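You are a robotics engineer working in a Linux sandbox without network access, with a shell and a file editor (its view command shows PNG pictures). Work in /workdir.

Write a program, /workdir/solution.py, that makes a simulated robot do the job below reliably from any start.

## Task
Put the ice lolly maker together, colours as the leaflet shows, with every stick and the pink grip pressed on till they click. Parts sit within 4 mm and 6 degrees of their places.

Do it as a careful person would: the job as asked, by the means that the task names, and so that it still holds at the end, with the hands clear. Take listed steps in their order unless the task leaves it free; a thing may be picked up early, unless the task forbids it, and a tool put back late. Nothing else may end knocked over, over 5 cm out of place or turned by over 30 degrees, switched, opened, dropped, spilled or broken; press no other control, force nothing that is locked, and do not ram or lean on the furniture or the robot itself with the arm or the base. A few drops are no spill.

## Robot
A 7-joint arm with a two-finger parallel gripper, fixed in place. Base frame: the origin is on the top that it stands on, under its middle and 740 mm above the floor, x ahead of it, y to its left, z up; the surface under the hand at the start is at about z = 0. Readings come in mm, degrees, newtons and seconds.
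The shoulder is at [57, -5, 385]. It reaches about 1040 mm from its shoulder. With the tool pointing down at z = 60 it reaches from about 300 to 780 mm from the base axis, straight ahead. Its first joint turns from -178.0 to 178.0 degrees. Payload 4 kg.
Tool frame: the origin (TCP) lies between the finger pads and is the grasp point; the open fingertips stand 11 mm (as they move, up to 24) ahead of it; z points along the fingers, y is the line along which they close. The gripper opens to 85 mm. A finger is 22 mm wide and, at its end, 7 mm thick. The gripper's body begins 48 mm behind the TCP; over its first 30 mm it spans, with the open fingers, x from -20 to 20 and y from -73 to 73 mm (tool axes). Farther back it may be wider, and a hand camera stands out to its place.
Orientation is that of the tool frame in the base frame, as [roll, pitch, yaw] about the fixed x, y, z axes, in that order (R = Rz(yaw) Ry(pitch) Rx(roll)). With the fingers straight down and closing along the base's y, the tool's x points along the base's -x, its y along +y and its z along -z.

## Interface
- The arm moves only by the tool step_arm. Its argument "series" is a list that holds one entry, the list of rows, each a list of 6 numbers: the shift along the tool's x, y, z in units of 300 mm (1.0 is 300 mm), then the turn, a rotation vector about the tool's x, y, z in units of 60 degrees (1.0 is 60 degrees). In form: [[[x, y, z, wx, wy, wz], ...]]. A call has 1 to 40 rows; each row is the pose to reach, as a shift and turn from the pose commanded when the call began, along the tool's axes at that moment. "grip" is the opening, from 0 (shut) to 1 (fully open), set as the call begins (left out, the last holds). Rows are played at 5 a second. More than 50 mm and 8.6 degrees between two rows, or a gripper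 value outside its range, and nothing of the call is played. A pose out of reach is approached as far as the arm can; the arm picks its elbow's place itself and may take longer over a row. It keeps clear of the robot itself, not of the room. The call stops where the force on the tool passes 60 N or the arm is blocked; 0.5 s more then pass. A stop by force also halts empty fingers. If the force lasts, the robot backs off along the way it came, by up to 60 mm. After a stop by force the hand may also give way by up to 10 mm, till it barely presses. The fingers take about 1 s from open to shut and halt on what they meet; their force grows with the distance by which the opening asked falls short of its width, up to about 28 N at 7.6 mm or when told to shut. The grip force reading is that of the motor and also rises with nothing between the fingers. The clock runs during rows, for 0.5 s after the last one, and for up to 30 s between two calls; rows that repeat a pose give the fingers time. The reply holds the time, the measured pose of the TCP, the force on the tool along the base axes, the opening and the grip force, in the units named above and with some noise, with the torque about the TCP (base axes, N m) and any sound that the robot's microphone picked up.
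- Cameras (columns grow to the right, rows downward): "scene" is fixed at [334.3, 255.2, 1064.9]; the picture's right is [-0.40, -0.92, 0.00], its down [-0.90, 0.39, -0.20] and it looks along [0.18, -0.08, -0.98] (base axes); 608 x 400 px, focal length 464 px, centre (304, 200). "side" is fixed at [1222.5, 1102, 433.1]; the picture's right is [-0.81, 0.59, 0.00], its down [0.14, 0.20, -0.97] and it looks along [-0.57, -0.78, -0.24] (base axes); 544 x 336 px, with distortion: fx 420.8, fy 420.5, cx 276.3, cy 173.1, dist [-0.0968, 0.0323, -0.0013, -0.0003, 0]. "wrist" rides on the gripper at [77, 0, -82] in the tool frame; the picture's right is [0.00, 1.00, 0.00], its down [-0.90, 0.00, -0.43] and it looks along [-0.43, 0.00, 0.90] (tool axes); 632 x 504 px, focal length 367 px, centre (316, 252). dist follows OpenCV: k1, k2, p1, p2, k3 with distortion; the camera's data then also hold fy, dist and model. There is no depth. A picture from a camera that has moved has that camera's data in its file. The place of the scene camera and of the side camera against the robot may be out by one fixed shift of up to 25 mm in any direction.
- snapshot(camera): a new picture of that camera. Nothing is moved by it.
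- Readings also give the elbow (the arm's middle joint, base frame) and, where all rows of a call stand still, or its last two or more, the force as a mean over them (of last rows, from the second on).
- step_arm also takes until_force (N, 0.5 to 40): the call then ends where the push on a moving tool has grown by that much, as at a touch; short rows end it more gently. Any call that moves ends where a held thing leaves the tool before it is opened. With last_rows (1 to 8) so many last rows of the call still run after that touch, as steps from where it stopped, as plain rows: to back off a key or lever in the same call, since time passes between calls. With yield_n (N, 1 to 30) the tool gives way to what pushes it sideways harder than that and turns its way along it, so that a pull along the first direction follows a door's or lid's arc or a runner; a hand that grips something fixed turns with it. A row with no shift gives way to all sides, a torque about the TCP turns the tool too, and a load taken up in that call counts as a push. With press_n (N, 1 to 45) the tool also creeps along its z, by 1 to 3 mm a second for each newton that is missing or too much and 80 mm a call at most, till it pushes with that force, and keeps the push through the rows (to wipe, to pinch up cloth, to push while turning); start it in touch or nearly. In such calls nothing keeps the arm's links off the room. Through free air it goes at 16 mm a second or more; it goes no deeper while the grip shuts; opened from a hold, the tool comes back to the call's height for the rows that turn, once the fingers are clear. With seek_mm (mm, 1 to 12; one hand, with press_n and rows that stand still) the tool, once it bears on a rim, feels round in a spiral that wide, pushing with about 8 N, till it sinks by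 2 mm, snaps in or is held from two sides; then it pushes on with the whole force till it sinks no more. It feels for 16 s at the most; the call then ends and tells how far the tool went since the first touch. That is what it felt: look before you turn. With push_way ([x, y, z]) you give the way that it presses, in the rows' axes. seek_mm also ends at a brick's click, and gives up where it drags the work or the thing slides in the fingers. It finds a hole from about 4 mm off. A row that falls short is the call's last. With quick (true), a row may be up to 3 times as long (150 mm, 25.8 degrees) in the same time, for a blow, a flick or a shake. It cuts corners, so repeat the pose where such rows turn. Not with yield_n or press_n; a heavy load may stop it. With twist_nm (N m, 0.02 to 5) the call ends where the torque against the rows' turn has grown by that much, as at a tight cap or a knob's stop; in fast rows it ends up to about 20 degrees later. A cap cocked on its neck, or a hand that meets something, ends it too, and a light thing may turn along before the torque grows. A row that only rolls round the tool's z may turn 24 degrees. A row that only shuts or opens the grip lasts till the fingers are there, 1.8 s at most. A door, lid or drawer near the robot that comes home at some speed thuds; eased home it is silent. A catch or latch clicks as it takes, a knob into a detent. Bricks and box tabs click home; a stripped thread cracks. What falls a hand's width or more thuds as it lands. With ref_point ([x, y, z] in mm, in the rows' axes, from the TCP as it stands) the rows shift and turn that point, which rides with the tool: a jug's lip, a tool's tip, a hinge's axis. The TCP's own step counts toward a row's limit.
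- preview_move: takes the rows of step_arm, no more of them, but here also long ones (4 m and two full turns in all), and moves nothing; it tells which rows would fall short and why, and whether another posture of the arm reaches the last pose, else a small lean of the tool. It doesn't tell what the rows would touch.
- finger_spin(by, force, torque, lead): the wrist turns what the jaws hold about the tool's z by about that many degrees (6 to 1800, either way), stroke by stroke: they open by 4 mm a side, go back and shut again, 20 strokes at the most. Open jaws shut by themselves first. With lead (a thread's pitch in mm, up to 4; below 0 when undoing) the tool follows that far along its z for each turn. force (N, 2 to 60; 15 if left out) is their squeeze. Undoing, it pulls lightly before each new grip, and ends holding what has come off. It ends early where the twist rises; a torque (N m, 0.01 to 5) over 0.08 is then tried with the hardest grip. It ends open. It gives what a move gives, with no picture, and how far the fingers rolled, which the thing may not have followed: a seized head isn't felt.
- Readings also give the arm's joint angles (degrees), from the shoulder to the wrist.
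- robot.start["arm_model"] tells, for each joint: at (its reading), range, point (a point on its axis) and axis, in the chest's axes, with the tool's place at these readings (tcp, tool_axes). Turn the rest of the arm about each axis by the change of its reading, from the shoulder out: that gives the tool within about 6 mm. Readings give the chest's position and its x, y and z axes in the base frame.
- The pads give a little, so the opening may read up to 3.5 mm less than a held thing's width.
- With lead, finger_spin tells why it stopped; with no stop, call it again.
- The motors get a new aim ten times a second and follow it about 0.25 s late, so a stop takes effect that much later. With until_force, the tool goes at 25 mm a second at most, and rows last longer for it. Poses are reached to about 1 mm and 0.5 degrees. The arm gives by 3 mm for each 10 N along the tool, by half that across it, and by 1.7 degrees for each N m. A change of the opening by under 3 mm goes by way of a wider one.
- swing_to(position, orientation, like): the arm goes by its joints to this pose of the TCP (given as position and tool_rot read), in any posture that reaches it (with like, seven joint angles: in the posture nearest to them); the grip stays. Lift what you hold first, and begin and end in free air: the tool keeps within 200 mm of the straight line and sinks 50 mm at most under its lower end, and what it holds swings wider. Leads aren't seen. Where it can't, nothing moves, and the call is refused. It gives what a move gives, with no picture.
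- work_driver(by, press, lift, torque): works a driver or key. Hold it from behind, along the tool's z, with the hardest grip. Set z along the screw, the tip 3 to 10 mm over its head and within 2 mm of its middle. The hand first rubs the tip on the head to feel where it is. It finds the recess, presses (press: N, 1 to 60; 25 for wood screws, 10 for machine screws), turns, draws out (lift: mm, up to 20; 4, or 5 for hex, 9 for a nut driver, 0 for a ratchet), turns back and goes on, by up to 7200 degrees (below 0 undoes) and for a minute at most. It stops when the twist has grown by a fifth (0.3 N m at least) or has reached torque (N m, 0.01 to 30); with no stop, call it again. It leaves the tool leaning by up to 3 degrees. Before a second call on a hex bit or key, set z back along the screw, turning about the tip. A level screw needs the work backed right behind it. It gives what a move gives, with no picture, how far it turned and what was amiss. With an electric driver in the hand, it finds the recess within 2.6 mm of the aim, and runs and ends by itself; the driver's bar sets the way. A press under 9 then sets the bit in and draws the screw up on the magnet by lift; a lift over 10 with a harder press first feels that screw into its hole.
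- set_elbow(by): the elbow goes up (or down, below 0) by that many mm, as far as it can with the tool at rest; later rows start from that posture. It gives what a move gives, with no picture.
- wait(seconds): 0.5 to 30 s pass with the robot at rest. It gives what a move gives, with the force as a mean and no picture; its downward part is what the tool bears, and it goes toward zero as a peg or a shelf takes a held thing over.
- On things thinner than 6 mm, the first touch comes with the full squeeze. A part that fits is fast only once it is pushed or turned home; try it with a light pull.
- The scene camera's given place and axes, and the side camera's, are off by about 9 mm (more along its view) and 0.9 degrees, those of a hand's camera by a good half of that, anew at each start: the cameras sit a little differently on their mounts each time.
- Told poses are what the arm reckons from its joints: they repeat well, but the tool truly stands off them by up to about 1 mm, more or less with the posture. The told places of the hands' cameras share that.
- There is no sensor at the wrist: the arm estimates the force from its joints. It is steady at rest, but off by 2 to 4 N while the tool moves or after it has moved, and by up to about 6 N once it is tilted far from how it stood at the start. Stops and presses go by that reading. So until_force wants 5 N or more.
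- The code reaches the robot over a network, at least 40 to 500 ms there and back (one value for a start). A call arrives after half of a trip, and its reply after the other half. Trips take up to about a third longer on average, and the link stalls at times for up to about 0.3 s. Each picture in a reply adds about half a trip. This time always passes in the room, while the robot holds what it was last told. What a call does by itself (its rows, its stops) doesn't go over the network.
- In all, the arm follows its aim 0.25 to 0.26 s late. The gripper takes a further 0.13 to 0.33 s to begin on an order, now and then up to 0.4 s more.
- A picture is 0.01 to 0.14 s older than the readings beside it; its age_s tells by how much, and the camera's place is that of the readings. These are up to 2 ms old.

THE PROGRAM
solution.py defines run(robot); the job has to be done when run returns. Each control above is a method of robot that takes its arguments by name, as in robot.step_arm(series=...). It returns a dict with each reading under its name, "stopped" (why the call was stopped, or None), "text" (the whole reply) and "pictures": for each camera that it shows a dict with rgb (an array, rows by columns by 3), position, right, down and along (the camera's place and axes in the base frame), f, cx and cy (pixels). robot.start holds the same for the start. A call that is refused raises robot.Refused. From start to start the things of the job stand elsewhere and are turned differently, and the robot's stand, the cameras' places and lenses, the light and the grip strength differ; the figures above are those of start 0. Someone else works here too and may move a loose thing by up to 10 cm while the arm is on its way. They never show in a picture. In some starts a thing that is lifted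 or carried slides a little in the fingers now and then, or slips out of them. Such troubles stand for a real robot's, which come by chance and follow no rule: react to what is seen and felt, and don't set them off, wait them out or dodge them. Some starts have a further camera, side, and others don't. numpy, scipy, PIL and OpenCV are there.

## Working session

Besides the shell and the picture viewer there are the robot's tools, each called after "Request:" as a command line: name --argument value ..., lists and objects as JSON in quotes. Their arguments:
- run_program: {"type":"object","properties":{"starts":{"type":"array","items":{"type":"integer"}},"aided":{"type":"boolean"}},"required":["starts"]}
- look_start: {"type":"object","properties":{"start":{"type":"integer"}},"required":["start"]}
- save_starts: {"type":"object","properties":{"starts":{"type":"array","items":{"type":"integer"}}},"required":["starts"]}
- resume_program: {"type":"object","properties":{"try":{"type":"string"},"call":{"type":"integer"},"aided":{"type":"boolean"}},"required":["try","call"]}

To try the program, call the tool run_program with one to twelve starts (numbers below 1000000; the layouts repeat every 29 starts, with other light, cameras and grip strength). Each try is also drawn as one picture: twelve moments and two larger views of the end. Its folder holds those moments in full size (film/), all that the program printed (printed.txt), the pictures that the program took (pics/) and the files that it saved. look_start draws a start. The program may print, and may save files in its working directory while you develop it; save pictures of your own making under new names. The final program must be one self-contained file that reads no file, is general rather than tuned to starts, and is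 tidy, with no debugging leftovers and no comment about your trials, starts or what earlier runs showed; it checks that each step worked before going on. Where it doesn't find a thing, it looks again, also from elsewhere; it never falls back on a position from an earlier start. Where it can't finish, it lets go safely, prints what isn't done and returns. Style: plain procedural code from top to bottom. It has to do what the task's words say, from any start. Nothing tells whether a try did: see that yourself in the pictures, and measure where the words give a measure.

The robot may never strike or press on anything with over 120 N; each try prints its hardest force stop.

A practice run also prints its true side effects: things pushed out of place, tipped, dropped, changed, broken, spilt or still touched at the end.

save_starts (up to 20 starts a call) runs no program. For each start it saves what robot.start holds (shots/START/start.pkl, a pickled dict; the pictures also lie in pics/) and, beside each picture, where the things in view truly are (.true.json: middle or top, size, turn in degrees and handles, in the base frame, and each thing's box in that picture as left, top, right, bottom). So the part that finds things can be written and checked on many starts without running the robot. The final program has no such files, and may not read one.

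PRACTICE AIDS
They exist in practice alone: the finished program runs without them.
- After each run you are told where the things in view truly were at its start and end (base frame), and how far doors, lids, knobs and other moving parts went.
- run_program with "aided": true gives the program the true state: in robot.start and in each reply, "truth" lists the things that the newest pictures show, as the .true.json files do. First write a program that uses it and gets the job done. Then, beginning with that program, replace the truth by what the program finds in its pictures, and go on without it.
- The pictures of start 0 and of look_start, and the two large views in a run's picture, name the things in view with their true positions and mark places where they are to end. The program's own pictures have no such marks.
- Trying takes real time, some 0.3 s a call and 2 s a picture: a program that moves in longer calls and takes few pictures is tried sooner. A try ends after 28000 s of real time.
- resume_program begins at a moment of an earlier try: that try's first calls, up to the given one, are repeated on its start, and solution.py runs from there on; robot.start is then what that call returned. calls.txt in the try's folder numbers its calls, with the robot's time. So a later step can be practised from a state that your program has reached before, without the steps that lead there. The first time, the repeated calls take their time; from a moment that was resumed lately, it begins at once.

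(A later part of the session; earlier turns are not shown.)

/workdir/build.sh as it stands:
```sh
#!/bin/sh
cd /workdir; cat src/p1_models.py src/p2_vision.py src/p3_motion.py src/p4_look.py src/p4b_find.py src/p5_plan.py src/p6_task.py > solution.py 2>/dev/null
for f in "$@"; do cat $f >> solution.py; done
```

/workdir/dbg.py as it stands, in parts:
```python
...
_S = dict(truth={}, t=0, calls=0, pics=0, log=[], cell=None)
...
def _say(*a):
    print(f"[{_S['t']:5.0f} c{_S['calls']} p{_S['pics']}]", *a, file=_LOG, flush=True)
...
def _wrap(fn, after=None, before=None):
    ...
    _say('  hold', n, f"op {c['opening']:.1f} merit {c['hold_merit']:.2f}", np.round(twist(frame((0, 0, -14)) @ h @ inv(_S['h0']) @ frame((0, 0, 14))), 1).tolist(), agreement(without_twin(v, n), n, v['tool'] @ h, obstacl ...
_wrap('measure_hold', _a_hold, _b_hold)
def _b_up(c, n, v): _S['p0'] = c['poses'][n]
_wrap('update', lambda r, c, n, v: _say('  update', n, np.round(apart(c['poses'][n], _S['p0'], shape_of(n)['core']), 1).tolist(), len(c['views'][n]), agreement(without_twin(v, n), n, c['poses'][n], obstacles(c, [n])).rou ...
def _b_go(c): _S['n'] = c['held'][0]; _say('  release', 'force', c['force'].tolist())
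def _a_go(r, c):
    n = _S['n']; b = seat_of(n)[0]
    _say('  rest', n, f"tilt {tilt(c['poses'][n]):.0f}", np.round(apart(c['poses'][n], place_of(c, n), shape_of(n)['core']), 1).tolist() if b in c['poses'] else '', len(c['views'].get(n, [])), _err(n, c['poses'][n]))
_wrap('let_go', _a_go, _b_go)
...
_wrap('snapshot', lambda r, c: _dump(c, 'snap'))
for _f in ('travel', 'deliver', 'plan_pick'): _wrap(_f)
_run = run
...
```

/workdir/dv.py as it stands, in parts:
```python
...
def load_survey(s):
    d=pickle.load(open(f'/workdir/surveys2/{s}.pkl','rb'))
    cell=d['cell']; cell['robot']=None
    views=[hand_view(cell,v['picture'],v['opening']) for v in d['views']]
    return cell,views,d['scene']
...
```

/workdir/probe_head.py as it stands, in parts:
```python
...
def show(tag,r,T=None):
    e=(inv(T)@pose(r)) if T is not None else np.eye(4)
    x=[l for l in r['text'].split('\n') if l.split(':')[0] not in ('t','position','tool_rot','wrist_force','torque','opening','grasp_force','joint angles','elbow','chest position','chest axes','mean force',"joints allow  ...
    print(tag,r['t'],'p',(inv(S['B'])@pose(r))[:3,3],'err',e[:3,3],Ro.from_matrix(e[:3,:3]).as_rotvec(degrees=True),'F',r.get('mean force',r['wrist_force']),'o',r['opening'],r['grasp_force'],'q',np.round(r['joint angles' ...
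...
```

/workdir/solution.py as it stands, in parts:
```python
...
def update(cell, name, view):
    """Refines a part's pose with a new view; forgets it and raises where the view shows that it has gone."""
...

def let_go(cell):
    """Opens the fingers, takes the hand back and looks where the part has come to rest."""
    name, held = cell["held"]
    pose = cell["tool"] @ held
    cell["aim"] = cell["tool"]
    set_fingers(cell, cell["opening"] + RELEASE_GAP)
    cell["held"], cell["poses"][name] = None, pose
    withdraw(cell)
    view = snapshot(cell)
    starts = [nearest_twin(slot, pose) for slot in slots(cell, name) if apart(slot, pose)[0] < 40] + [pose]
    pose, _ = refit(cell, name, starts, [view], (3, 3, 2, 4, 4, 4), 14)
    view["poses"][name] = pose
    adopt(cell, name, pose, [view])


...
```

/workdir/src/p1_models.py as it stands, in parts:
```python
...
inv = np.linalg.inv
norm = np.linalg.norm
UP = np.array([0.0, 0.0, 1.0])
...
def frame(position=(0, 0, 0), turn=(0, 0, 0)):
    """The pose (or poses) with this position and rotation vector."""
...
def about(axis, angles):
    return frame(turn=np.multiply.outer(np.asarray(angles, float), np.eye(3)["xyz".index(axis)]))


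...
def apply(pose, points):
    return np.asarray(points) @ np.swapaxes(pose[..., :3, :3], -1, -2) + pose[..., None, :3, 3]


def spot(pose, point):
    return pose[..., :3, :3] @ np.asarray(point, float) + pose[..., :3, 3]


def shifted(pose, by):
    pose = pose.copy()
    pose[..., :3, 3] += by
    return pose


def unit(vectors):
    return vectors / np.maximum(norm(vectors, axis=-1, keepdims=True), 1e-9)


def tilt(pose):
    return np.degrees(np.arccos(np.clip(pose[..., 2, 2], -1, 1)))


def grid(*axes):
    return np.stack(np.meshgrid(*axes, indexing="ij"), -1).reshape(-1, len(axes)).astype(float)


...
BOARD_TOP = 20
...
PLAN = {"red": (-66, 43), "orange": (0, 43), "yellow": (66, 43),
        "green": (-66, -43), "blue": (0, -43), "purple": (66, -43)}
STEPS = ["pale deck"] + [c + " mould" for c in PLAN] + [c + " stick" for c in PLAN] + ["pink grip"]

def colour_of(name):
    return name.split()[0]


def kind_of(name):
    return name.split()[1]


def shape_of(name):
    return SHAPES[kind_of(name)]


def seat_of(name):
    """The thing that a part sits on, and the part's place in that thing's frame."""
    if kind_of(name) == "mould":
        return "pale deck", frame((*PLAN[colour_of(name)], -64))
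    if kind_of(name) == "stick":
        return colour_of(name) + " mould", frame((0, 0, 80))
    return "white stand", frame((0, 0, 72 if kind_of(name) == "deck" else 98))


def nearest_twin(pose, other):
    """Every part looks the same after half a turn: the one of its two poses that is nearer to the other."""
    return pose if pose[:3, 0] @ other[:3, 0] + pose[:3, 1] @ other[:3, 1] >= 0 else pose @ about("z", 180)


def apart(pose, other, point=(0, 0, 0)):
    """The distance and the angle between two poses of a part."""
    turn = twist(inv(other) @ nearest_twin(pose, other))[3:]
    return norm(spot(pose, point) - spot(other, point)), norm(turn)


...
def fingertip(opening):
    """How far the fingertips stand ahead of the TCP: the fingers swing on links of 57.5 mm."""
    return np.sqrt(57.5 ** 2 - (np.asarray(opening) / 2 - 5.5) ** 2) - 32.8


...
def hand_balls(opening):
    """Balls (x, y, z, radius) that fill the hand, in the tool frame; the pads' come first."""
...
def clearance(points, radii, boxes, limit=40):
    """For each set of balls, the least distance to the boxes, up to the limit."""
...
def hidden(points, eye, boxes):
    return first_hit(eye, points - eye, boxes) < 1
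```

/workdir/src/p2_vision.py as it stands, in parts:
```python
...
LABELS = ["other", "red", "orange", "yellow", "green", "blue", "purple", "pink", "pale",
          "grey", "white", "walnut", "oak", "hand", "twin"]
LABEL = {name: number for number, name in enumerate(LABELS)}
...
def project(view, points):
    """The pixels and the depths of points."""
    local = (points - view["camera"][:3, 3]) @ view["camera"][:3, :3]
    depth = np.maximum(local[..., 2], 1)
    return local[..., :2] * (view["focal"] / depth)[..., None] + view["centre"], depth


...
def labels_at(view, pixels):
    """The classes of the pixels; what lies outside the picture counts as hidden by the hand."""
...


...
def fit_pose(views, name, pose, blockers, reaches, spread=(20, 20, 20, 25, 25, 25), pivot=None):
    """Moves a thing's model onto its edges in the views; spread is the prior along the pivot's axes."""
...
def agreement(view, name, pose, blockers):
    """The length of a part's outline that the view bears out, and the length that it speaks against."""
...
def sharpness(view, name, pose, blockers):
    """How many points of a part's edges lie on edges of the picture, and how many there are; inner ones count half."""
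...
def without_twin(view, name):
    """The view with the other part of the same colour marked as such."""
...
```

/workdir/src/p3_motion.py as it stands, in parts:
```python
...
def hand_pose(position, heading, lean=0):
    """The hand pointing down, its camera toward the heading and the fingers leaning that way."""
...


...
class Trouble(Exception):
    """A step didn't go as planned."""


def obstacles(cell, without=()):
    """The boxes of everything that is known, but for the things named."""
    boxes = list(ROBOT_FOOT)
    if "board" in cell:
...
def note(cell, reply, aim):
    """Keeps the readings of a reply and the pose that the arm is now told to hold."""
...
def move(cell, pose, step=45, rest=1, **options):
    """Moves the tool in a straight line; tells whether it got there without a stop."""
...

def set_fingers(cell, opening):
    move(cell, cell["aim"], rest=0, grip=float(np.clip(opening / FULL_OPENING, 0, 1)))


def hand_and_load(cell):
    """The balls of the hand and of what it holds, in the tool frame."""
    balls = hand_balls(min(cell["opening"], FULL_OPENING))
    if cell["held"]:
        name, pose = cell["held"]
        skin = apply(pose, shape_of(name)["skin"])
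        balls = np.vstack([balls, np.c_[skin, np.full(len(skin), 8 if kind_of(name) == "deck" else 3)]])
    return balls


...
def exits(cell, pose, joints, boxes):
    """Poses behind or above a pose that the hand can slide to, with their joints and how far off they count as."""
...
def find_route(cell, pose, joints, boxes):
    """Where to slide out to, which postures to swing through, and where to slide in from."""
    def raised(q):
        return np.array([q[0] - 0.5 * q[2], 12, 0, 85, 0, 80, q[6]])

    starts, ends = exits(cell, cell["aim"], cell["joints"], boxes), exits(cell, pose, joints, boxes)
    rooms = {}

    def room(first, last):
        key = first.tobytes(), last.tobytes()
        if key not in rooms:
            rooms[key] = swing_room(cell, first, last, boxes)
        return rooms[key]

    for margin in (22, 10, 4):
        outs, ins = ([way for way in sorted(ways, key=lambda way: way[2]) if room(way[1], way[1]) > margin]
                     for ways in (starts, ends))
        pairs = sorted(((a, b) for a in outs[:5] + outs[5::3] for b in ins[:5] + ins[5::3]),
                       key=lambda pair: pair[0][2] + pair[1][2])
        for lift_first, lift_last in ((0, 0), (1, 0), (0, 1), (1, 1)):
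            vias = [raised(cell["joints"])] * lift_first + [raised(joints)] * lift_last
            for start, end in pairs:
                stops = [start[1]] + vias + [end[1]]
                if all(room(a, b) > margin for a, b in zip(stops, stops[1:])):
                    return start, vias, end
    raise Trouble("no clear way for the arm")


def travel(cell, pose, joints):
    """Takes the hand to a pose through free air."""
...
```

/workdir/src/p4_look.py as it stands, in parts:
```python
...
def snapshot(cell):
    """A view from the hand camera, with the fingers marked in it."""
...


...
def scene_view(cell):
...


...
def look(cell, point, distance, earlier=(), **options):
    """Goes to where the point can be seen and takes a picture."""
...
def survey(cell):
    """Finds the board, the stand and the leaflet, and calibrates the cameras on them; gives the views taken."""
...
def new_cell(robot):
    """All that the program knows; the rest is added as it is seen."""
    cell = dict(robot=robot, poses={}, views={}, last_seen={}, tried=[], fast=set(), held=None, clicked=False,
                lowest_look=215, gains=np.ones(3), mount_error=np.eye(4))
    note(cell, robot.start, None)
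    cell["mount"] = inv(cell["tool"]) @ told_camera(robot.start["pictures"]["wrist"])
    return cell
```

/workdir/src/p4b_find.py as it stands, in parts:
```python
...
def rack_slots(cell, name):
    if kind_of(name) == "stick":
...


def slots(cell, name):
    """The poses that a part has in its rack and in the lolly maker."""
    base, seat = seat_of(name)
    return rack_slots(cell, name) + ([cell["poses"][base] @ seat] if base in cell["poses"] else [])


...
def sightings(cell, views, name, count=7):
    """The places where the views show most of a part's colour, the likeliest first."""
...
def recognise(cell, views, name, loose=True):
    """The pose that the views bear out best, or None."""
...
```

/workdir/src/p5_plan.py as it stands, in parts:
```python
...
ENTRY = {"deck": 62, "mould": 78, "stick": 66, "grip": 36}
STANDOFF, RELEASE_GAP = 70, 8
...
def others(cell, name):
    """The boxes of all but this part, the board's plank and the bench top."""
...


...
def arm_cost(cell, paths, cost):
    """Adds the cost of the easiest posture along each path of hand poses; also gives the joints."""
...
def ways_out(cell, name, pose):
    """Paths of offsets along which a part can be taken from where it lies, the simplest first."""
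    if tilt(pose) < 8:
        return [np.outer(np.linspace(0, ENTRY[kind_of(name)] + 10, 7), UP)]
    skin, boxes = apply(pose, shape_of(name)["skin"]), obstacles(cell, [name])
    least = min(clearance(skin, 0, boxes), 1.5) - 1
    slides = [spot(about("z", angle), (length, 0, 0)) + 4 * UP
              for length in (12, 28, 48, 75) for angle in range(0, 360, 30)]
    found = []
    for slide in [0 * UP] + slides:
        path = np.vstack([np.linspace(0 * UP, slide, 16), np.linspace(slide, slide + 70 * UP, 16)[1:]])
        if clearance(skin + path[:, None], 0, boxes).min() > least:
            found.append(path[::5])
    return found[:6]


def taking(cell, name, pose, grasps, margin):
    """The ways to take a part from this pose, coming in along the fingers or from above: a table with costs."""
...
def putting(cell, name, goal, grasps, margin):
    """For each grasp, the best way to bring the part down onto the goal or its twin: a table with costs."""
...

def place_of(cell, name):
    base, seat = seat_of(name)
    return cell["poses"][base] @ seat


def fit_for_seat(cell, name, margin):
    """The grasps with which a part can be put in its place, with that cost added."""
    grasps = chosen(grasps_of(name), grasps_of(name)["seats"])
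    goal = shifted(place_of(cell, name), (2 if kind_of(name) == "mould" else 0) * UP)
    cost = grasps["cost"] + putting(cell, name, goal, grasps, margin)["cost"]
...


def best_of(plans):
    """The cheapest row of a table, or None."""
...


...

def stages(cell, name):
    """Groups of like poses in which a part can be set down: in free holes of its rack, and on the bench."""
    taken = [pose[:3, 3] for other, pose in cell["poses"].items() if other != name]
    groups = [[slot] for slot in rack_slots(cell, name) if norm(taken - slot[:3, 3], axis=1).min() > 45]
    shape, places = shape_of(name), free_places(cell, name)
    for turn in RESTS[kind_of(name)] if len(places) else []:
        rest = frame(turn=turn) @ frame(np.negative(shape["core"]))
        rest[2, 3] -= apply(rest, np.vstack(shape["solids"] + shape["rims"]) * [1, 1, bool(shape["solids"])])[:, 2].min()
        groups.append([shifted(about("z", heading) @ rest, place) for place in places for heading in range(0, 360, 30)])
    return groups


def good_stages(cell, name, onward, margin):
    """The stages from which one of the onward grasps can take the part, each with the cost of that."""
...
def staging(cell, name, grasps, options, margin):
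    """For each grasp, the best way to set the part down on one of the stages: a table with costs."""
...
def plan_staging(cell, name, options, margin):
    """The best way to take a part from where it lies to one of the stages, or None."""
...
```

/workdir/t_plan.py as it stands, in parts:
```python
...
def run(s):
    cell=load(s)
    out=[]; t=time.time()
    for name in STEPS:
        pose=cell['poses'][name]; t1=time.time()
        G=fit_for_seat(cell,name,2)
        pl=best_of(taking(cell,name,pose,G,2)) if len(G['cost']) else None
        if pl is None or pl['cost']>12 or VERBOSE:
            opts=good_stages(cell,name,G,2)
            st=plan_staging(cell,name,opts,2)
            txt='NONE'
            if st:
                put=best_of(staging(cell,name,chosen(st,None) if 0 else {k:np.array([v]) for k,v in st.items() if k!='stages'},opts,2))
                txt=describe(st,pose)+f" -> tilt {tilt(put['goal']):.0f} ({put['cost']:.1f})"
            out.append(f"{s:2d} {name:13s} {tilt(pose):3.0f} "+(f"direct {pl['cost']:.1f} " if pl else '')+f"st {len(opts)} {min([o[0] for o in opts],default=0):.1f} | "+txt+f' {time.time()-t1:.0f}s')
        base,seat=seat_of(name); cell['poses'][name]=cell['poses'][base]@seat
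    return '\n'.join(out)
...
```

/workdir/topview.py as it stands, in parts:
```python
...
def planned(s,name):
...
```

```bash
cd /workdir; cp -r src src_012; python - <<'E'
import re
def sub(f,a,b,cnt=1):
    s=open(f).read(); assert s.count(a)>=1,(f,a); open(f,'w').write(s.replace(a,b) if cnt==0 else s.replace(a,b,cnt))
# p1: seats
sub('src/p1_models.py','''    """The thing that a part sits on, and the part's place in that thing's frame."""
    if kind_of(name) == "mould":
        return "pale deck", frame((*PLAN[colour_of(name)], -64))
    if kind_of(name) == "stick":
        return colour_of(name) + " mould", frame((0, 0, 80))
    return "white stand", frame((0, 0, 72 if kind_of(name) == "deck" else 98))
''','''    """The thing that carries a part, and the part's place in that thing's frame."""
    height = {"deck": 72, "mould": -64, "stick": 16, "grip": 98}[kind_of(name)]
    if kind_of(name) in ("mould", "stick"):
        return DECK, frame((*PLAN[colour_of(name)], height))
    return STAND, frame((0, 0, height))


def skin_radius(name):
    """How far a part's surface may stand out from its skin points."""
    return 8 if name == DECK else 3
''')
sub('src/p1_models.py','''STEPS = ["pale deck"] + ''','''STAND, DECK = "white stand", "pale deck"
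STEPS = [DECK] + ''')
for f in ('p4_look','p5_plan'):
    s=open(f'src/{f}.py').read().replace('"white stand"','STAND'); open(f'src/{f}.py','w').write(s)
sub('src/p3_motion.py','np.full(len(skin), 8 if kind_of(name) == "deck" else 3)','np.full(len(skin), skin_radius(name))')
sub('src/p3_motion.py','''    def raised(q):
        return np.array([q[0] - 0.5 * q[2], 12, 0, 85, 0, 80, q[6]])

''','''    def raised(q, by):
        return [q - np.sign(q[1]) * by * np.eye(7)[1]] if by else []

''')
sub('src/p3_motion.py','''        for lift_first, lift_last in ((0, 0), (1, 0), (0, 1), (1, 1)):
            vias = [raised(cell["joints"])] * lift_first + [raised(joints)] * lift_last
''','''        for lift_first, lift_last in ((0, 0), (25, 0), (0, 25), (25, 25), (50, 50)):
            vias = raised(cell["joints"], lift_first) + raised(joints, lift_last)
''')
sub('src/p4_look.py','tried=[], fast=set(), held=None','tried=[], seated={STAND}, held=None')
sub('src/p4b_find.py','''def slots(cell, name):
    """The poses that a part has in its rack and in the lolly maker."""
    base, seat = seat_of(name)
    return rack_slots(cell, name) + ([cell["poses"][base] @ seat] if base in cell["poses"] else [])
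''','''def place_of(cell, name):
    base, seat = seat_of(name)
    return cell["poses"][base] @ seat


def slots(cell, name):
    """The poses that a part has in its rack and in the lolly maker."""
    return rack_slots(cell, name) + ([place_of(cell, name)] if seat_of(name)[0] in cell["seated"] else [])
''')
sub('src/p5_plan.py','''def place_of(cell, name):
    base, seat = seat_of(name)
    return cell["poses"][base] @ seat


''','')
sub('src/p5_plan.py','''    if tilt(pose) < 8:
        return [np.outer(np.linspace(0, ENTRY[kind_of(name)] + 10, 7), UP)]
    skin, boxes = apply(pose, shape_of(name)["skin"]), obstacles(cell, [name])
    least = min(clearance(skin, 0, boxes), 1.5) - 1
    slides = [spot(about("z", angle), (length, 0, 0)) + 4 * UP
              for length in (12, 28, 48, 75) for angle in range(0, 360, 30)]
    found = []
    for slide in [0 * UP] + slides:
        path = np.vstack([np.linspace(0 * UP, slide, 16), np.linspace(slide, slide + 70 * UP, 16)[1:]])
        if clearance(skin + path[:, None], 0, boxes).min() > least:
            found.append(path[::5])
    return found[:6]
''','''    straight_up = np.outer(np.linspace(0, ENTRY[kind_of(name)] + 10, 7), UP)
    if tilt(pose) < 30 and any(norm((slot - pose)[:2, 3]) < 20 for slot in slots(cell, name)):
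        return [straight_up]
    skin, boxes = apply(pose, shape_of(name)["skin"]), others(cell, name)
    least = min(clearance(skin, 0, boxes), 1.5 if name != DECK else 15) - 1
    slides = [spot(about("z", angle), (length, 0, 0)) + 4 * UP
              for length in (12, 28, 48, 75) for angle in range(0, 360, 30)]
    found = []
    for slide in [0 * UP] + slides:
        path = np.vstack([np.linspace(0 * UP, slide, 16), np.linspace(slide, slide + 70 * UP, 16)[1:]])
        if clearance(skin + path[:, None], 0, boxes).min() > least:
            found.append(path[::5])
    return found[:6] or [straight_up]
''')
E
cat > src/p6_task.py <<'E'


# ---------------------------------------------------------------- keeping track of the parts

def seen_well(cell, view, name, pose):
    view, blockers = without_twin(view, name), obstacles(cell, [name])
    good, bad = agreement(view, name, pose, blockers)
    sharp, count = sharpness(view, name, pose, blockers)
    return good > max(45, 1.5 * bad) or good > 20 and count > 40 and sharp > 0.65 * count


def refit(cell, name, expected, views, spread, reach=8, starts=(), pivot=None):
    """Fits a part from where it is expected and from other starts; gives the best fit and its merit, at most 1."""
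    views, blockers = [without_twin(view, name) for view in views], obstacles(cell, [name])
    skin = shape_of(name)["skin"]
    usual = sum(sharpness(view, name, expected, blockers)[1] for view in views)
    best = -np.inf, expected, 0
    for start in (expected, *starts):
        for reaches in [(3, 3, 2, 2)] + [(reach, 0.7 * reach, 0.5 * reach, 4, 3, 2, 2)] * (reach > 3):
            pose = fit_pose(views, name, start, blockers, reaches, spread, pivot)
            sharp, count = sum(sharpness(view, name, pose, blockers) for view in views)
            moved = np.square(apply(pose, skin) - apply(expected, skin)).sum(1).mean()
            score = (sharp - 0.35 * count) / (0.325 * (usual + count) + 5) - 0.045 * np.log1p(moved / 3)
            best = max(best, (score, pose, sharp / (count + 5)), key=lambda fit: fit[0])
    return best[1:]


def adopt(cell, name, pose, views):
    """Keeps a part's pose and the newest views that bear it out."""
    cell["poses"][name] = pose
    cell["views"][name] = [view for view in views if seen_well(cell, view, name, pose)][-4:]


def take_stock(cell):
    """Surveys the bench and finds as many of the parts as the views show."""
    views, found = survey(cell), {}
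    for view in views:
        view["poses"] = cell["poses"]
    for loose in (False, True):
        for name in STEPS:
            pose = None if name in cell["poses"] else recognise(cell, views, name, loose)
            if pose is not None:
                cell["poses"][name] = found[name] = pose
    for view in views:
        view["poses"] = dict(cell["poses"])
    for name, pose in found.items():
        adopt(cell, name, pose, views)


def forget(cell, name, place=None):
    """Drops a part's pose, and keeps where to begin looking for it."""
    pose = cell["poses"].pop(name, None)
    cell["seated"].discard(name)
    cell["last_seen"][name] = spot(pose, shape_of(name)["core"]) if place is None else place


def examine(cell, name, place, views):
    """Looks at a place from several sides and recognises the part there; tells whether that worked."""
    for _ in range(3):
        views = views + [look(cell, place, 230, views, things=([name], place + grid(*[(-20, 20)] * 2, (5, 20))))]
        pose = recognise(cell, views, name)
        if pose is not None:
            place = spot(pose, shape_of(name)["core"])
            if sum(seen_well(cell, view, name, pose) for view in views) >= 2:
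                views = [view for view in views if seen_well(cell, view, name, pose)]
                adopt(cell, name, refit(cell, name, pose, views, (4, 4, 4, 5, 5, 5))[0], views)
                return True
    return False


def places_to_search(cell, name):
    """Where a part was last, where the scene camera sees its colour, and then all over the bench."""
    if name in cell["last_seen"]:
        yield cell["last_seen"][name]
    for row in (-30, 150, -250):
        yield from sightings(cell, [without_twin(scene_view(cell), name)], name, 2 if row == -30 else 1)
        yield from apply(cell["board"], grid((300, 0, -300, 550, -480), [row], [BOARD_TOP]))


def search(cell, name):
    """Finds a part whose pose isn't known."""
    for place in places_to_search(cell, name):
        try:
            view = look(cell, place, 350)
            pose = recognise(cell, [view], name)
            hints = [spot(pose, shape_of(name)["core"])] if pose is not None else []
            hints += list(sightings(cell, [without_twin(view, name)], name, 1))
            if hints and examine(cell, name, hints[0], [view]):
                return
        except Trouble:
            continue
    raise Defeat(f"the {name} is nowhere to be seen")


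def follow(cell, name, view):
    """Refines a part's pose with a new view; tells whether the view leaves it where it was."""
    pose, blockers = cell["poses"][name], obstacles(cell, [name])
    if agreement(without_twin(view, name), name, pose, blockers).sum() < (150 if name == DECK else 35):
        return True
    alone, _ = refit(cell, name, pose, [view], (3, 3, 1, 3, 3, 5), 12)
    distance, angle = apart(alone, pose, shape_of(name)["core"])
    if distance > 4 or angle > 8 or not seen_well(cell, view, name, alone):
        return False
    views = cell["views"][name] + [view]
    both, _ = refit(cell, name, pose, views, (2, 2, 2, 2, 2, 3), 3, [alone])
    if seen_well(cell, view, name, both):
        adopt(cell, name, both, views)
    else:
        adopt(cell, name, alone, [view])
    return True


def off_place(cell, name):
    """How far a part is beside its place, how far above it, and by how much it is turned."""
    pose, place, core = cell["poses"][name], place_of(cell, name), shape_of(name)["core"]
    offset = spot(pose, core) - spot(place, core)
    return norm(offset[:2]), offset[2], apart(pose, place)[1]


def settle(cell, *names):
    """Notes parts as seated, and sets all the seated ones exactly on what carries them."""
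    cell["seated"].update(names)
    cell["poses"][DECK] = nearest_twin(cell["poses"][DECK], cell["poses"][STAND])
    for name in cell["seated"] - {STAND, DECK}:
        cell["poses"][name] = place_of(cell, name)


def shows(cell, views, name):
    """Whether the views have a part's colour wherever its surface should be in sight."""
    pose, counts = cell["poses"][name], np.zeros(len(LABELS))
    skin, core = apply(pose, shape_of(name)["skin"]), spot(pose, shape_of(name)["core"])
    points = skin + (0 if name == DECK else 2.5) * unit(core - skin)
    for view in views:
        in_sight = ~hidden(points, view["camera"][:3, 3], obstacles(cell, [name]))
        counts += np.bincount(labels_at(view, project(view, points[in_sight])[0]), minlength=len(LABELS))
    counts[[LABEL["hand"], LABEL["other"]]] = 0
    return counts[LABEL[colour_of(name)]] >= 0.4 * counts.sum() - 1


def inspect(cell):
    """Looks at the lolly maker from three sides and forgets the parts that aren't seen in their places."""
    middle, views = spot(cell["poses"][STAND], (0, 0, 90)), []
    for _ in range(3):
        views.append(look(cell, middle, 280, views))
    for name in [name for name in STEPS if name in cell["seated"] and not shows(cell, views, name)]:
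        print(f"The {name} isn't seen in its place.")
        forget(cell, name)


# ---------------------------------------------------------------- handling

CLICKING = ("stick", "grip")
TOUCH_FORCE, PRESS_FORCE = 8, 16


def slide(cell, pose, force, step=12):
    """Moves to a pose until the push grows by the force; gives the distance that is left."""
    if move(cell, pose, step, until_force=force):
        return 0
    return norm(cell["tool"][:3, 3] - pose[:3, 3])


def withdraw(cell):
    """Takes the hand back from where it is by about a finger's length."""
    ways = exits(cell, cell["aim"], cell["joints"], obstacles(cell))
    move(cell, min(ways, key=lambda way: abs(way[2] - 80))[0], step=20)


def check_grip(cell):
    """Raises where the fingers have lost what they held."""
    if cell["held"] and cell["opening"] < 0.8:
        name, held = cell["held"]
        cell["held"] = None
        place = spot(cell["tool"] @ held, shape_of(name)["core"])
        forget(cell, name, np.r_[place[:2], BOARD_TOP])
        raise Trouble(f"the {name} has slipped out of the fingers")


def measure_hold(cell, guesses=()):
    """Finds how the part sits in the fingers; gives the view."""
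    check_grip(cell)
    name, held = cell["held"]
    view = snapshot(cell)
    pads, expected = view["tool"] @ frame((0, 0, 14)), view["tool"] @ held
    starts = [view["tool"] @ guess for guess in guesses]
    pose, merit = refit(cell, name, expected, [view], (1.5, 1, 1.5, 3, 3, 3), 12, starts, pads)
    for slips, reach in ((grid((-5, 0, 5), (-4, 0, 6, 12), (-32, -16, -7, 0, 7, 16, 32)), 16),
                         (grid((-1.5, 0, 1.5), (-2, 0, 2), (-4, 0, 4)), 3)):
        if merit < 0.7:
            starts = pads @ frame(np.insert(slips[:, :2], 1, 0, axis=1)) @ about("y", slips[:, 2]) @ inv(pads) @ pose
            pose, merit = refit(cell, name, expected, [view], (2.5, 1, 2.5, 3, 4, 3), reach, starts, pads)
    cell["hold_known"] = merit > 0.45
    if cell["hold_known"]:
        cell["held"] = name, inv(view["tool"]) @ pose
    view["poses"][name] = view["tool"] @ cell["held"][1]
    return view


def pick(cell, name, plan):
    """Takes a part as planned and lifts it clear."""
    cell["tried"].append(cell["poses"][name] @ plan["hand"])
    set_fingers(cell, plan["width"] + plan["gap"])
    travel(cell, shifted(cell["poses"][name] @ plan["hand"], plan["way_in"]), plan["joints"])
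    if not follow(cell, name, snapshot(cell)):
        forget(cell, name)
        raise Trouble(f"the {name} isn't where it was")
    hand = cell["poses"][name] @ plan["hand"]
    forget(cell, name)
    move(cell, shifted(hand, 0.8 * plan["way_in"]), step=20, rest=0)
    if slide(cell, shifted(hand, 0.15 * plan["way_in"]), TOUCH_FORCE) > 0 or slide(cell, hand, TOUCH_FORCE, 2) > 2:
        move(cell, shifted(hand, plan["way_in"]), step=20)
        raise Trouble(f"the fingers met something on their way to the {name}")
    set_fingers(cell, 0)
    if not max(0.8, plan["width"] - 9) < cell["opening"] < plan["width"] + 5:
        set_fingers(cell, plan["width"] + plan["gap"])
        move(cell, shifted(hand, plan["way_in"]), step=20)
        raise Trouble(f"the fingers didn't close on the {name} as they should")
    cell.update(held=(name, inv(plan["firm"])), stages=plan.get("stages"), refusals=0)
    for offset in plan["way_out"][[3, 6]]:
        if slide(cell, shifted(hand, offset), 20, 20) > 5:
            pause(cell)
            check_grip(cell)
            move(cell, hand, step=10, until_force=TOUCH_FORCE)
            set_fingers(cell, plan["width"] + plan["gap"])
            cell["held"] = None
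            move(cell, shifted(hand, plan["way_in"]), step=20)
            raise Trouble(f"the {name} doesn't come free")
    measure_hold(cell, [inv(plan["hand"])])


def held_grasp(cell):
    """A table with the grasp that the hand has now."""
    hands = inv(cell["held"][1])[None]
    return dict(hand=hands, firm=hands, width=np.array([cell["opening"]]), cost=np.zeros(1))


def bring_above(cell, plan):
    """Carries the part to above its goal and measures the hold there; gives the view if the hold is still the same."""
    name, held = cell["held"]
    travel(cell, shifted(plan["goal"] @ inv(held), ENTRY[kind_of(name)] * UP), plan["joints"])
    view = measure_hold(cell)
    distance, angle = apart(cell["held"][1], held, shape_of(name)["core"])
    return view if distance < 3 and angle < 4 else None


def let_go(cell):
    """Opens the fingers, takes the hand back and looks where the part has come to rest."""
    name, held = cell["held"]
    pose = cell["tool"] @ held
    move(cell, cell["tool"], rest=0)
    set_fingers(cell, cell["opening"] + RELEASE_GAP)
    cell["held"], cell["poses"][name] = None, pose
    withdraw(cell)
    view = snapshot(cell)
    starts = [nearest_twin(slot, pose) for slot in slots(cell, name) if apart(slot, pose)[0] < 40]
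    fitted, _ = refit(cell, name, pose, [view], (3, 3, 2, 4, 4, 4), 14, starts)
    view["poses"][name] = fitted if seen_well(cell, view, name, fitted) else pose
    adopt(cell, name, view["poses"][name], [view])
    return view


def press_down(cell, hand):
    """Pushes the hand down past this pose, in two goes of rising force, until there is a click."""
    for depth, force in ((4, PRESS_FORCE), (8, TOUCH_FORCE)):
        if not cell["clicked"]:
            slide(cell, shifted(hand, -depth * UP), force, 1)


def insert(cell, plan):
    """Lowers the held part into its place, and presses it home if it is to click."""
    name, kind = cell["held"][0], kind_of(cell["held"][0])
    view = bring_above(cell, plan)
    if view is None or not cell["hold_known"]:
        return
    if seat_of(name)[0] == DECK and follow(cell, DECK, view):
        settle(cell)
    hand = nearest_twin(place_of(cell, name), plan["goal"]) @ inv(cell["held"][1])
    above = shifted(hand, ENTRY[kind] * UP)
    move(cell, above, step=20)
    cell["clicked"] = False
    left = slide(cell, shifted(hand, 8 * UP), PRESS_FORCE if kind == "stick" else TOUCH_FORCE, 3)
    check_grip(cell)
    if left > max(ENTRY[kind] - 35, 3):
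        move(cell, above, step=20)
        cell["refusals"] += 1
        raise Trouble(f"the {name} doesn't go in")
    if kind in CLICKING:
        press_down(cell, hand)
    elif not left:
        slide(cell, shifted(hand, UP), TOUCH_FORCE, 2)
    check_grip(cell)
    view = let_go(cell)
    if kind in CLICKING and cell["clicked"]:
        settle(cell, name)


def press_home(cell, name):
    """Presses with the shut fingers on top of a part that stands in its place but hasn't clicked."""
    place, top = place_of(cell, name), np.vstack(shape_of(name)["solids"])[:, 2].max()
    hands = place @ hand_pose((0, 0, top + fingertip(0)), np.arange(0, 360, 90))
    balls, ways = hand_balls(0), np.outer((60, 0), UP)
    room = clearance(apply(hands, balls[:, :3]), balls[:, 3], obstacles(cell, [name]))
    cost, joints = arm_cost(cell, shifted(np.repeat(hands[:, None], 2, 1), ways), np.where(room > 2, -room / 20, np.inf))
    if not np.isfinite(cost).any():
        raise Trouble(f"there is no way to press on the {name}")
    hand = hands[cost.argmin()]
    set_fingers(cell, 0)
    travel(cell, shifted(hand, ways[0]), joints[cost.argmin(), 0])
    cell["clicked"] = False
    slide(cell, shifted(hand, 3 * UP), PRESS_FORCE - 4, 3)
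    press_down(cell, hand)
    home = cell["clicked"] or abs(cell["tool"][2, 3] - hand[2, 3]) < 1.5
    move(cell, shifted(hand, ways[0]), step=20)
    if not home:
        forget(cell, name)
        raise Trouble(f"the {name} doesn't click")
    settle(cell, name)


def set_down(cell, plan):
    """Puts the held part on a stage."""
    if bring_above(cell, plan) is not None:
        hand = plan["goal"] @ inv(cell["held"][1])
        move(cell, shifted(hand, ENTRY[kind_of(cell["held"][0])] * UP), step=20)
        if not slide(cell, shifted(hand, 8 * UP), TOUCH_FORCE):
            slide(cell, shifted(hand, -1.5 * UP), TOUCH_FORCE - 2, 1.5)
        check_grip(cell)
        let_go(cell)


def stage_options(cell, name):
    """Lists of stages for the held part: the planned ones, those that lead on to its place, and any."""
    if cell["stages"] and cell["hold_known"]:
        yield cell["stages"]
    if seat_of(name)[0] in cell["seated"] and cell["hold_known"]:
        yield good_stages(cell, name, fit_for_seat(cell, name, 2), 2)
    yield [(0, pose) for group in stages(cell, name, cell["hold_known"]) for pose in group]


def deliver(cell, due):
    """Puts the held part in its place if it is due and the grasp allows that, or else on a stage."""
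    name, grasp = cell["held"][0], held_grasp(cell)
    if name == due and cell["hold_known"] and not cell["stages"] and cell["refusals"] < 2:
        plan = best_of(putting(cell, name, shifted(place_of(cell, name), UP), grasp, 0.5))
        if plan:
            return insert(cell, plan)
    for options in filter(None, stage_options(cell, name)):
        for lift in (0, 4, 12):
            plan = best_of(staging(cell, name, grasp, [(cost, shifted(pose, lift * UP)) for cost, pose in options], 1))
            if plan:
                return set_down(cell, plan)
    raise Trouble(f"there is no place to put the {name} down")


def plan_pick(cell, name):
    """The part to take next on the way to putting this one in its place, and how to take it."""
    for margin in (2, 0.5):
        onward = fit_for_seat(cell, name, margin)
        direct = best_of(taking(cell, name, cell["poses"][name], onward, margin))
        if direct and direct["cost"] < 9:
            return name, direct
        staged = plan_staging(cell, name, good_stages(cell, name, onward, margin), margin)
        if direct and (not staged or direct["cost"] < staged["cost"] + 6):
            return name, direct
        if staged:
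            return name, staged
    distances = {other: norm((pose - cell["poses"][name])[:3, 3]) for other, pose in cell["poses"].items()}
    for other in sorted(distances, key=distances.get):
        if other not in cell["seated"] and distances[other] < 130:
            anywhere = [(0, pose) for group in stages(cell, other, other == name) for pose in group]
            staged = plan_staging(cell, other, anywhere, 0.5)
            if staged:
                return other, staged
    forget(cell, name)
    raise Trouble(f"there is no way to take the {name}")


# ---------------------------------------------------------------- the job

def next_action(cell, name):
    """Does what brings a part nearer to being seated, going by what has been seen and felt."""
    check_grip(cell)
    if cell["held"]:
        return deliver(cell, name)
    if name not in cell["poses"]:
        return search(cell, name)
    beside, above, angle = off_place(cell, name)
    if kind_of(name) in CLICKING and beside < 5 and above < 30 and angle < 12 and cell["presses"] < 2:
        cell["presses"] += 1
        return press_home(cell, name)
    views = cell["views"][name]
    if len(views) < (2 if tilt(cell["poses"][name]) > 8 else 1):
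        forget(cell, name)
        return examine(cell, name, cell["last_seen"][name], views)
    if kind_of(name) not in CLICKING and beside < 3 and abs(above) < 3 and angle < 5:
        return settle(cell, name)
    return pick(cell, *plan_pick(cell, name))


def install(cell, name):
    """Does one step of the leaflet."""
    setbacks = 0
    cell.update(tried=[], presses=0)
    for _ in range(40):
        if name in cell["seated"]:
            return
        try:
            next_action(cell, name)
        except Trouble as trouble:
            print(f"{name}: {trouble}")
            setbacks += 1
            if setbacks > 12:
                break
            pause(cell)
    raise Defeat(f"the {name} won't go in its place")


def give_up(cell):
    """Puts down what the hand holds and takes the hand clear."""
    for _ in range(3):
        try:
            check_grip(cell)
            if cell["held"]:
                deliver(cell, None)
        except Trouble:
            pause(cell)
    if cell["held"]:
        slide(cell, shifted(cell["aim"], (BOARD_TOP - cell["aim"][2, 3]) * UP), TOUCH_FORCE)
        let_go(cell)
    withdraw(cell)


def run(robot):
    cell = new_cell(robot)
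    try:
        take_stock(cell)
        for _ in range(3):
            for name in STEPS:
                install(cell, name)
            inspect(cell)
            if cell["seated"].issuperset(STEPS):
                print("The lolly maker is put together.")
                return
    except (Trouble, Defeat) as reason:
        print(f"Stopped: {reason}.")
    give_up(cell)
    print("Not in place:", ", ".join(name for name in STEPS if name not in cell["seated"]) or "nothing, but unchecked")
E
python - <<'E'
def sub(f,a,b):
    s=open(f).read(); assert s.count(a)==1,(f,a); open(f,'w').write(s.replace(a,b))
sub('/workdir/src/p3_motion.py','''    """A step didn't go as planned."""
''','''    """A step didn't go as planned."""


class Defeat(Exception):
    """The job can't be finished."""
''')
sub('/workdir/src/p3_motion.py','''def set_fingers(cell, opening):''','''def pause(cell):
    """Lets the fingers and what they may have dropped come to rest."""
    note(cell, cell["robot"].wait(seconds=1), cell["aim"])


def set_fingers(cell, opening):''')
sub('/workdir/src/p5_plan.py','''def stages(cell, name):
    """Groups of like poses in which a part can be set down: in free holes of its rack, and on the bench."""
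    taken = [pose[:3, 3] for other, pose in cell["poses"].items() if other != name]
    groups = [[slot] for slot in rack_slots(cell, name) if norm(taken - slot[:3, 3], axis=1).min() > 45]
''','''def stages(cell, name, in_rack=True):
    """Groups of like poses in which a part can be set down: in free holes of its rack, and on the bench."""
    taken = [pose[:3, 3] for other, pose in cell["poses"].items() if other != name]
    groups = [[slot] for slot in rack_slots(cell, name) if in_rack and norm(taken - slot[:3, 3], axis=1).min() > 45]
''')
sub('/workdir/src/p6_task.py','''    view = let_go(cell)
    if kind''','''    let_go(cell)
    if kind''')
sub('/workdir/src/p6_task.py','''    adopt(cell, name, view["poses"][name], [view])
    return view
''','''    adopt(cell, name, view["poses"][name], [view])
''')
sub('/workdir/dv.py',"cell=d['cell']; cell['robot']=None","cell=d['cell']; cell['robot']=None; cell.update(seated={STAND},tried=[],views={},last_seen={})")
sub('/workdir/t_plan.py',"        base,seat=seat_of(name); cell['poses'][name]=cell['poses'][base]@seat","        cell['poses'][name]=place_of(cell,name); cell['seated'].add(name)")
s=open('/workdir/dbg.py').read()
s=s.replace("""f"op {c['opening']:.1f} merit {c['hold_merit']:.2f}\"""","""f"op {c['opening']:.1f} merit {_S['merit']:.2f}\"""")
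s=s.replace("_wrap('measure_hold', _a_hold, _b_hold)","_wrap('refit', lambda r, *a, **k: _S.update(merit=r[1]))\n_wrap('measure_hold', _a_hold, _b_hold)")
s=s.replace("_wrap('update', lambda r, c, n, v: _say('  update', n,","_wrap('follow', lambda r, c, n, v: _say('  follow', n, r,")
s=s.replace("if b in c['poses'] else ''","if b in c['seated'] else ''")
s=s.replace("for _f in ('travel',","_wrap('press_home', before=lambda c, n: _say(' PRESS', n, np.round(off_place(c, n), 1).tolist()))\n_wrap('settle', lambda r, c, *n: n and _say(' SEATED', *n))\n_wrap('shows', lambda r, c, v, n: r or _say(' NOT SHOWN', n))\nfor _f in ('travel',")
open('/workdir/dbg.py','w').write(s)
E
./build.sh; export OMP_NUM_THREADS=1 OPENBLAS_NUM_THREADS=1; time python t_rec.py 2>&1 | grep -v "^[0-9]* [0-9.]*s$" | tail -40
```

```text
   yellow stick: err 4.1 tilt 105 (3) good [  0   0   0  68 205 289] bad [ 0  0  0 10 18  3]
   blue stick: err 1.5 tilt 111 (1) good [  0   0   0  46 220   0] bad [0 0 0 0 0 0]
   green stick: err 2.9 tilt 133 (0) good [  0   0   0   0   0 157] bad [ 0  0  0  0  0 10]
real	1m36.091s
user	2m56.305s
sys	0m7.905s
```

```bash
cd /workdir; export OMP_NUM_THREADS=1 OPENBLAS_NUM_THREADS=1; ./build.sh; python -m pyflakes solution.py 2>&1 | head; time timeout 560 python t_plan.py 2>&1 | tail -70
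```

```text
python3.13: No module named pyflakes
 5 red stick     102 st 23 0.0 | w12.4 lean -120 skew 0 world  18 gap 18 cost 5.2 slide 12 -> tilt 102 (3.2) 3s
 5 green stick   102 st 24 0.0 | w12.4 lean -104 skew 26 world  25 gap 18 cost 9.0 slide 28 -> tilt 102 (2.8) 4s
 6 red stick     103 st 24 0.0 | w12.4 lean -120 skew 0 world  17 gap 18 cost 5.2 slide 0 -> tilt 102 (3.2) 3s
 6 orange stick  102 st 24 0.0 | w12.4 lean  120 skew 12 world  22 gap 18 cost 8.1 slide 0 -> tilt 102 (3.1) 4s
 7 orange stick  102 st 24 0.0 | w12.4 lean  120 skew 0 world  18 gap 18 cost 6.1 slide 0 -> tilt 102 (3.1) 3s
 7 green stick   102 st 15 0.0 | w12.4 lean -120 skew 12 world  22 gap 18 cost 9.9 slide 0 -> tilt 102 (2.8) 3s
 8 orange stick  102 direct 14.4 st 26 0.0 | w24.3 lean   80 skew 0 world  22 gap 18 cost 3.2 slide 0 -> tilt 0 (1.5) 4s
 8 yellow stick  102 st 26 0.0 | w24.3 lean   88 skew 0 world  14 gap 18 cost 4.5 slide 0 -> tilt 0 (2.0) 3s
 8 green stick    89 st 26 0.0 | w12.4 lean  -88 skew 12 world  17 gap 18 cost 7.3 slide 0 -> tilt 102 (2.9) 4s
 8 blue stick    110 st 26 0.0 | w10.0 lean   90 skew 0 world  22 gap 18 cost 7.4 slide 0 -> tilt 110 (2.0) 3s
 9 red stick     103 st 25 0.0 | w10.0 lean   90 skew 0 world  51 gap 18 cost 9.2 slide 0 -> tilt 110 (2.3) 4s
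 9 orange stick  103 st 25 0.0 | w12.4 lean -128 skew 0 world  26 gap 18 cost 6.4 slide 0 -> tilt 102 (3.2) 3s
 9 yellow stick  102 st 25 0.0 | w12.4 lean -120 skew 0 world  18 gap 18 cost 5.2 slide 0 -> tilt 102 (3.2) 3s
 9 green stick   103 st 25 0.0 | w12.4 lean   80 skew 0 world  23 gap 18 cost 5.3 slide 28 -> tilt 102 (2.8) 3s
10 red stick     103 st 23 0.0 | w12.4 lean  -96 skew 12 world  14 gap 18 cost 7.6 slide 0 -> tilt 102 (3.1) 4s
10 green stick   102 st 25 0.0 | w12.4 lean -112 skew 26 world  27 gap 18 cost 9.3 slide 0 -> tilt 102 (2.8) 3s
10 purple stick  102 st 16 0.0 | w12.4 lean -104 skew 0 world   3 gap 18 cost 6.5 slide 0 -> tilt 102 (2.8) 2s
11 yellow stick  105 st 24 0.0 | w24.3 lean  -80 skew 0 world  25 gap 18 cost 3.6 slide 0 -> tilt 0 (1.5) 3s
11 green stick   102 st 24 0.0 | w12.4 lean  144 skew 0 world  42 gap 18 cost 6.3 slide 12 -> tilt 102 (3.0) 3s
12 red stick     133 st 25 0.0 | w24.3 lean  -72 skew 12 world  62 gap 18 cost 5.9 slide 0 -> tilt 0 (1.1) 4s
12 orange stick  102 st 25 0.0 | w12.4 lean -120 skew 0 world  20 gap 18 cost 5.7 slide 0 -> tilt 102 (3.2) 3s
12 yellow stick  103 st 25 0.0 | w52.0 lean  112 skew 0 world  11 gap 18 cost 5.4 slide 0 -> tilt 102 (3.2) 3s
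12 blue stick    110 st 25 0.0 | w12.0 lean  -64 skew 0 world  46 gap 18 cost 2.0 slide 0 -> tilt 0 (0.8) 3s
13 red stick     102 st 24 0.0 | w12.4 lean  -80 skew 12 world  25 gap 18 cost 7.6 slide 0 -> tilt 102 (3.2) 5s
13 orange stick  103 st 24 0.0 | w12.4 lean   80 skew 0 world  23 gap 18 cost 5.9 slide 0 -> tilt 102 (3.2) 3s
13 blue stick     88 st 20 0.0 | w12.4 lean -120 skew 0 world  32 gap 18 cost 4.9 slide 0 -> tilt 102 (2.8) 3s
14 orange stick  103 st 16 0.0 | w10.0 lean   90 skew 0 world  15 gap 9 cost 17.7 slide 0 -> tilt 110 (3.7) 3s
14 blue stick    103 st 16 0.0 | w12.4 lean -120 skew 0 world  18 gap 18 cost 4.8 slide 0 -> tilt 102 (2.8) 2s
14 purple stick  133 st 16 0.0 | w12.4 lean  120 skew 0 world  13 gap 18 cost 4.8 slide 0 -> tilt 102 (2.8) 2s
15 red stick     103 direct 16.3 st 25 0.0 | w52.0 lean -104 skew 0 world   5 gap 18 cost 5.4 slide 0 -> tilt 102 (3.2) 3s
15 orange stick  102 st 25 0.0 | w24.3 lean  -96 skew 0 world   6 gap 18 cost 5.5 slide 12 -> tilt 102 (3.2) 3s
15 yellow stick  103 st 25 0.0 | w12.4 lean  120 skew 0 world  18 gap 18 cost 5.2 slide 0 -> tilt 102 (3.2) 3s
15 blue stick    102 st 26 0.0 | w12.4 lean  -72 skew 12 world  32 gap 18 cost 9.2 slide 48 -> tilt 102 (2.9) 4s
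16 red stick     103 st 26 0.0 | w12.4 lean  120 skew 0 world  17 gap 18 cost 5.4 slide 0 -> tilt 102 (3.2) 3s
16 orange stick  103 st 26 0.0 | w12.4 lean -104 skew 0 world   1 gap 18 cost 8.3 slide 12 -> tilt 102 (3.2) 3s
16 blue stick    110 st 24 0.0 | w12.0 lean  -64 skew 0 world  46 gap 18 cost 3.6 slide 0 -> tilt 0 (0.8) 3s
16 purple stick   89 st 16 0.0 | w12.4 lean   72 skew 12 world  21 gap 18 cost 8.9 slide 0 -> tilt 102 (2.9) 4s
17 blue mould      0 st 16 5.4 | w27.7 lean  -48 skew 0 world  48 gap 18 cost 6.9 slide 0 -> tilt 0 (5.8) 2s
17 red stick     103 st 24 0.2 | w12.4 lean -104 skew 0 world   2 gap 18 cost 6.3 slide 0 -> tilt 102 (3.8) 2s
17 yellow stick  103 st 15 0.0 | w12.4 lean -120 skew 0 world  17 gap 18 cost 5.9 slide 0 -> tilt 102 (3.9) 2s
17 purple stick  102 st 26 0.0 | w12.4 lean -120 skew 0 world  18 gap 18 cost 4.8 slide 28 -> tilt 102 (2.8) 2s
18 red stick     102 st 25 0.0 | w24.3 lean   96 skew 0 world   7 gap 18 cost 5.9 slide 0 -> tilt 0 (3.7) 2s
18 orange stick  133 st 24 0.0 | w52.0 lean  120 skew 0 world  13 gap 18 cost 6.2 slide 0 -> tilt 102 (4.0) 2s
18 yellow stick  102 st 15 0.0 | w12.4 lean -104 skew 0 world   4 gap 18 cost 8.6 slide 0 -> tilt 102 (4.0) 2s
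19 red stick     102 st 23 0.0 | w12.4 lean -120 skew 0 world  18 gap 18 cost 5.2 slide 0 -> tilt 102 (3.2) 2s
19 yellow stick  103 st 14 0.0 | w12.4 lean  104 skew 0 world   5 gap 18 cost 6.6 slide 0 -> tilt 102 (3.5) 2s
19 green stick   133 st 24 0.0 | w10.0 lean   90 skew 26 world  37 gap 18 cost 13.3 slide 0 -> tilt 110 (2.6) 4s
20 yellow stick  133 st 26 0.0 | w12.4 lean  120 skew 0 world  13 gap 18 cost 5.2 slide 0 -> tilt 102 (3.2) 3s
20 green stick   102 st 26 0.0 | w12.4 lean -128 skew 0 world  26 gap 18 cost 5.0 slide 0 -> tilt 102 (2.9) 3s
20 blue stick    110 st 24 0.0 | w12.4 lean  112 skew 0 world  83 gap 9 cost 9.0 slide 0 -> tilt 102 (2.8) 3s
20 purple stick  103 st 16 0.0 | w12.4 lean -120 skew 0 world  17 gap 18 cost 4.8 slide 0 -> tilt 102 (2.8) 3s
21 red stick     102 st 24 0.0 | w12.4 lean   80 skew 0 world  22 gap 18 cost 6.6 slide 12 -> tilt 102 (3.8) 3s
21 purple stick  103 direct 15.3 st 16 0.0 | w24.3 lean   80 skew 12 world  24 gap 18 cost 5.4 slide 12 -> tilt 0 (1.5) 4s
22 blue stick    103 st 16 0.0 | w12.4 lean   80 skew 0 world  24 gap 18 cost 6.1 slide 28 -> tilt 102 (2.8) 2s

24 red stick     102 st 24 0.0 | w12.4 lean -128 skew 26 world  37 gap 18 cost 10.8 slide 0 -> tilt 102 (3.2) 3s
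24 green stick   103 st 26 0.0 | w12.4 lean  104 skew 12 world  17 gap 18 cost 7.9 slide 0 -> tilt 102 (2.8) 4s
24 blue stick    102 st 26 0.0 | w12.4 lean -120 skew 12 world  21 gap 18 cost 7.9 slide 0 -> tilt 102 (2.8) 4s
25 red stick     102 st 23 0.0 | w12.4 lean  -72 skew 0 world  30 gap 9 cost 8.7 slide 12 -> tilt 102 (3.2) 2s
25 blue stick    102 st 26 0.0 | w10.0 lean   90 skew 0 world  68 gap 18 cost 8.7 slide 0 -> tilt 110 (2.1) 3s
25 purple stick  102 st 16 0.0 | w12.4 lean   96 skew 0 world   6 gap 18 cost 5.2 slide 0 -> tilt 102 (2.8) 3s
26 red stick     102 st 24 0.0 | w12.4 lean -120 skew 0 world  18 gap 18 cost 5.9 slide 0 -> tilt 102 (3.8) 3s
27 red stick     102 st 25 0.0 | w12.4 lean -120 skew 0 world  18 gap 18 cost 5.7 slide 0 -> tilt 102 (3.7) 2s
27 orange stick  103 st 25 0.0 | w12.4 lean -120 skew 0 world  17 gap 18 cost 5.1 slide 0 -> tilt 102 (3.1) 2s
27 yellow stick  103 st 25 0.0 | w10.0 lean   90 skew 0 world  73 gap 18 cost 8.5 slide 0 -> tilt 110 (1.9) 2s
27 purple stick  103 st 16 0.0 | w12.4 lean -104 skew 0 world   1 gap 18 cost 5.2 slide 0 -> tilt 102 (2.7) 2s
28 yellow stick  102 st 26 0.0 | w12.4 lean  104 skew 12 world  11 gap 18 cost 9.2 slide 0 -> tilt 102 (5.0) 3s
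28 green stick   133 st 16 0.0 | w12.4 lean  120 skew 0 world  13 gap 18 cost 4.8 slide 0 -> tilt 102 (2.8) 2s
28 blue stick    102 st 16 0.0 | w12.4 lean -120 skew 0 world  18 gap 18 cost 4.8 slide 0 -> tilt 102 (2.8) 2s
28 purple stick  102 st 16 0.0 | w12.4 lean  120 skew 0 world  18 gap 18 cost 4.8 slide 0 -> tilt 102 (2.8) 2s
real	3m59.676s
user	7m40.426s
sys	0m9.352s
```

```bash
cd /workdir; ./build.sh dbg.py; python -c "import ast;ast.parse(open('solution.py').read())"
```

```text
(no output)
```

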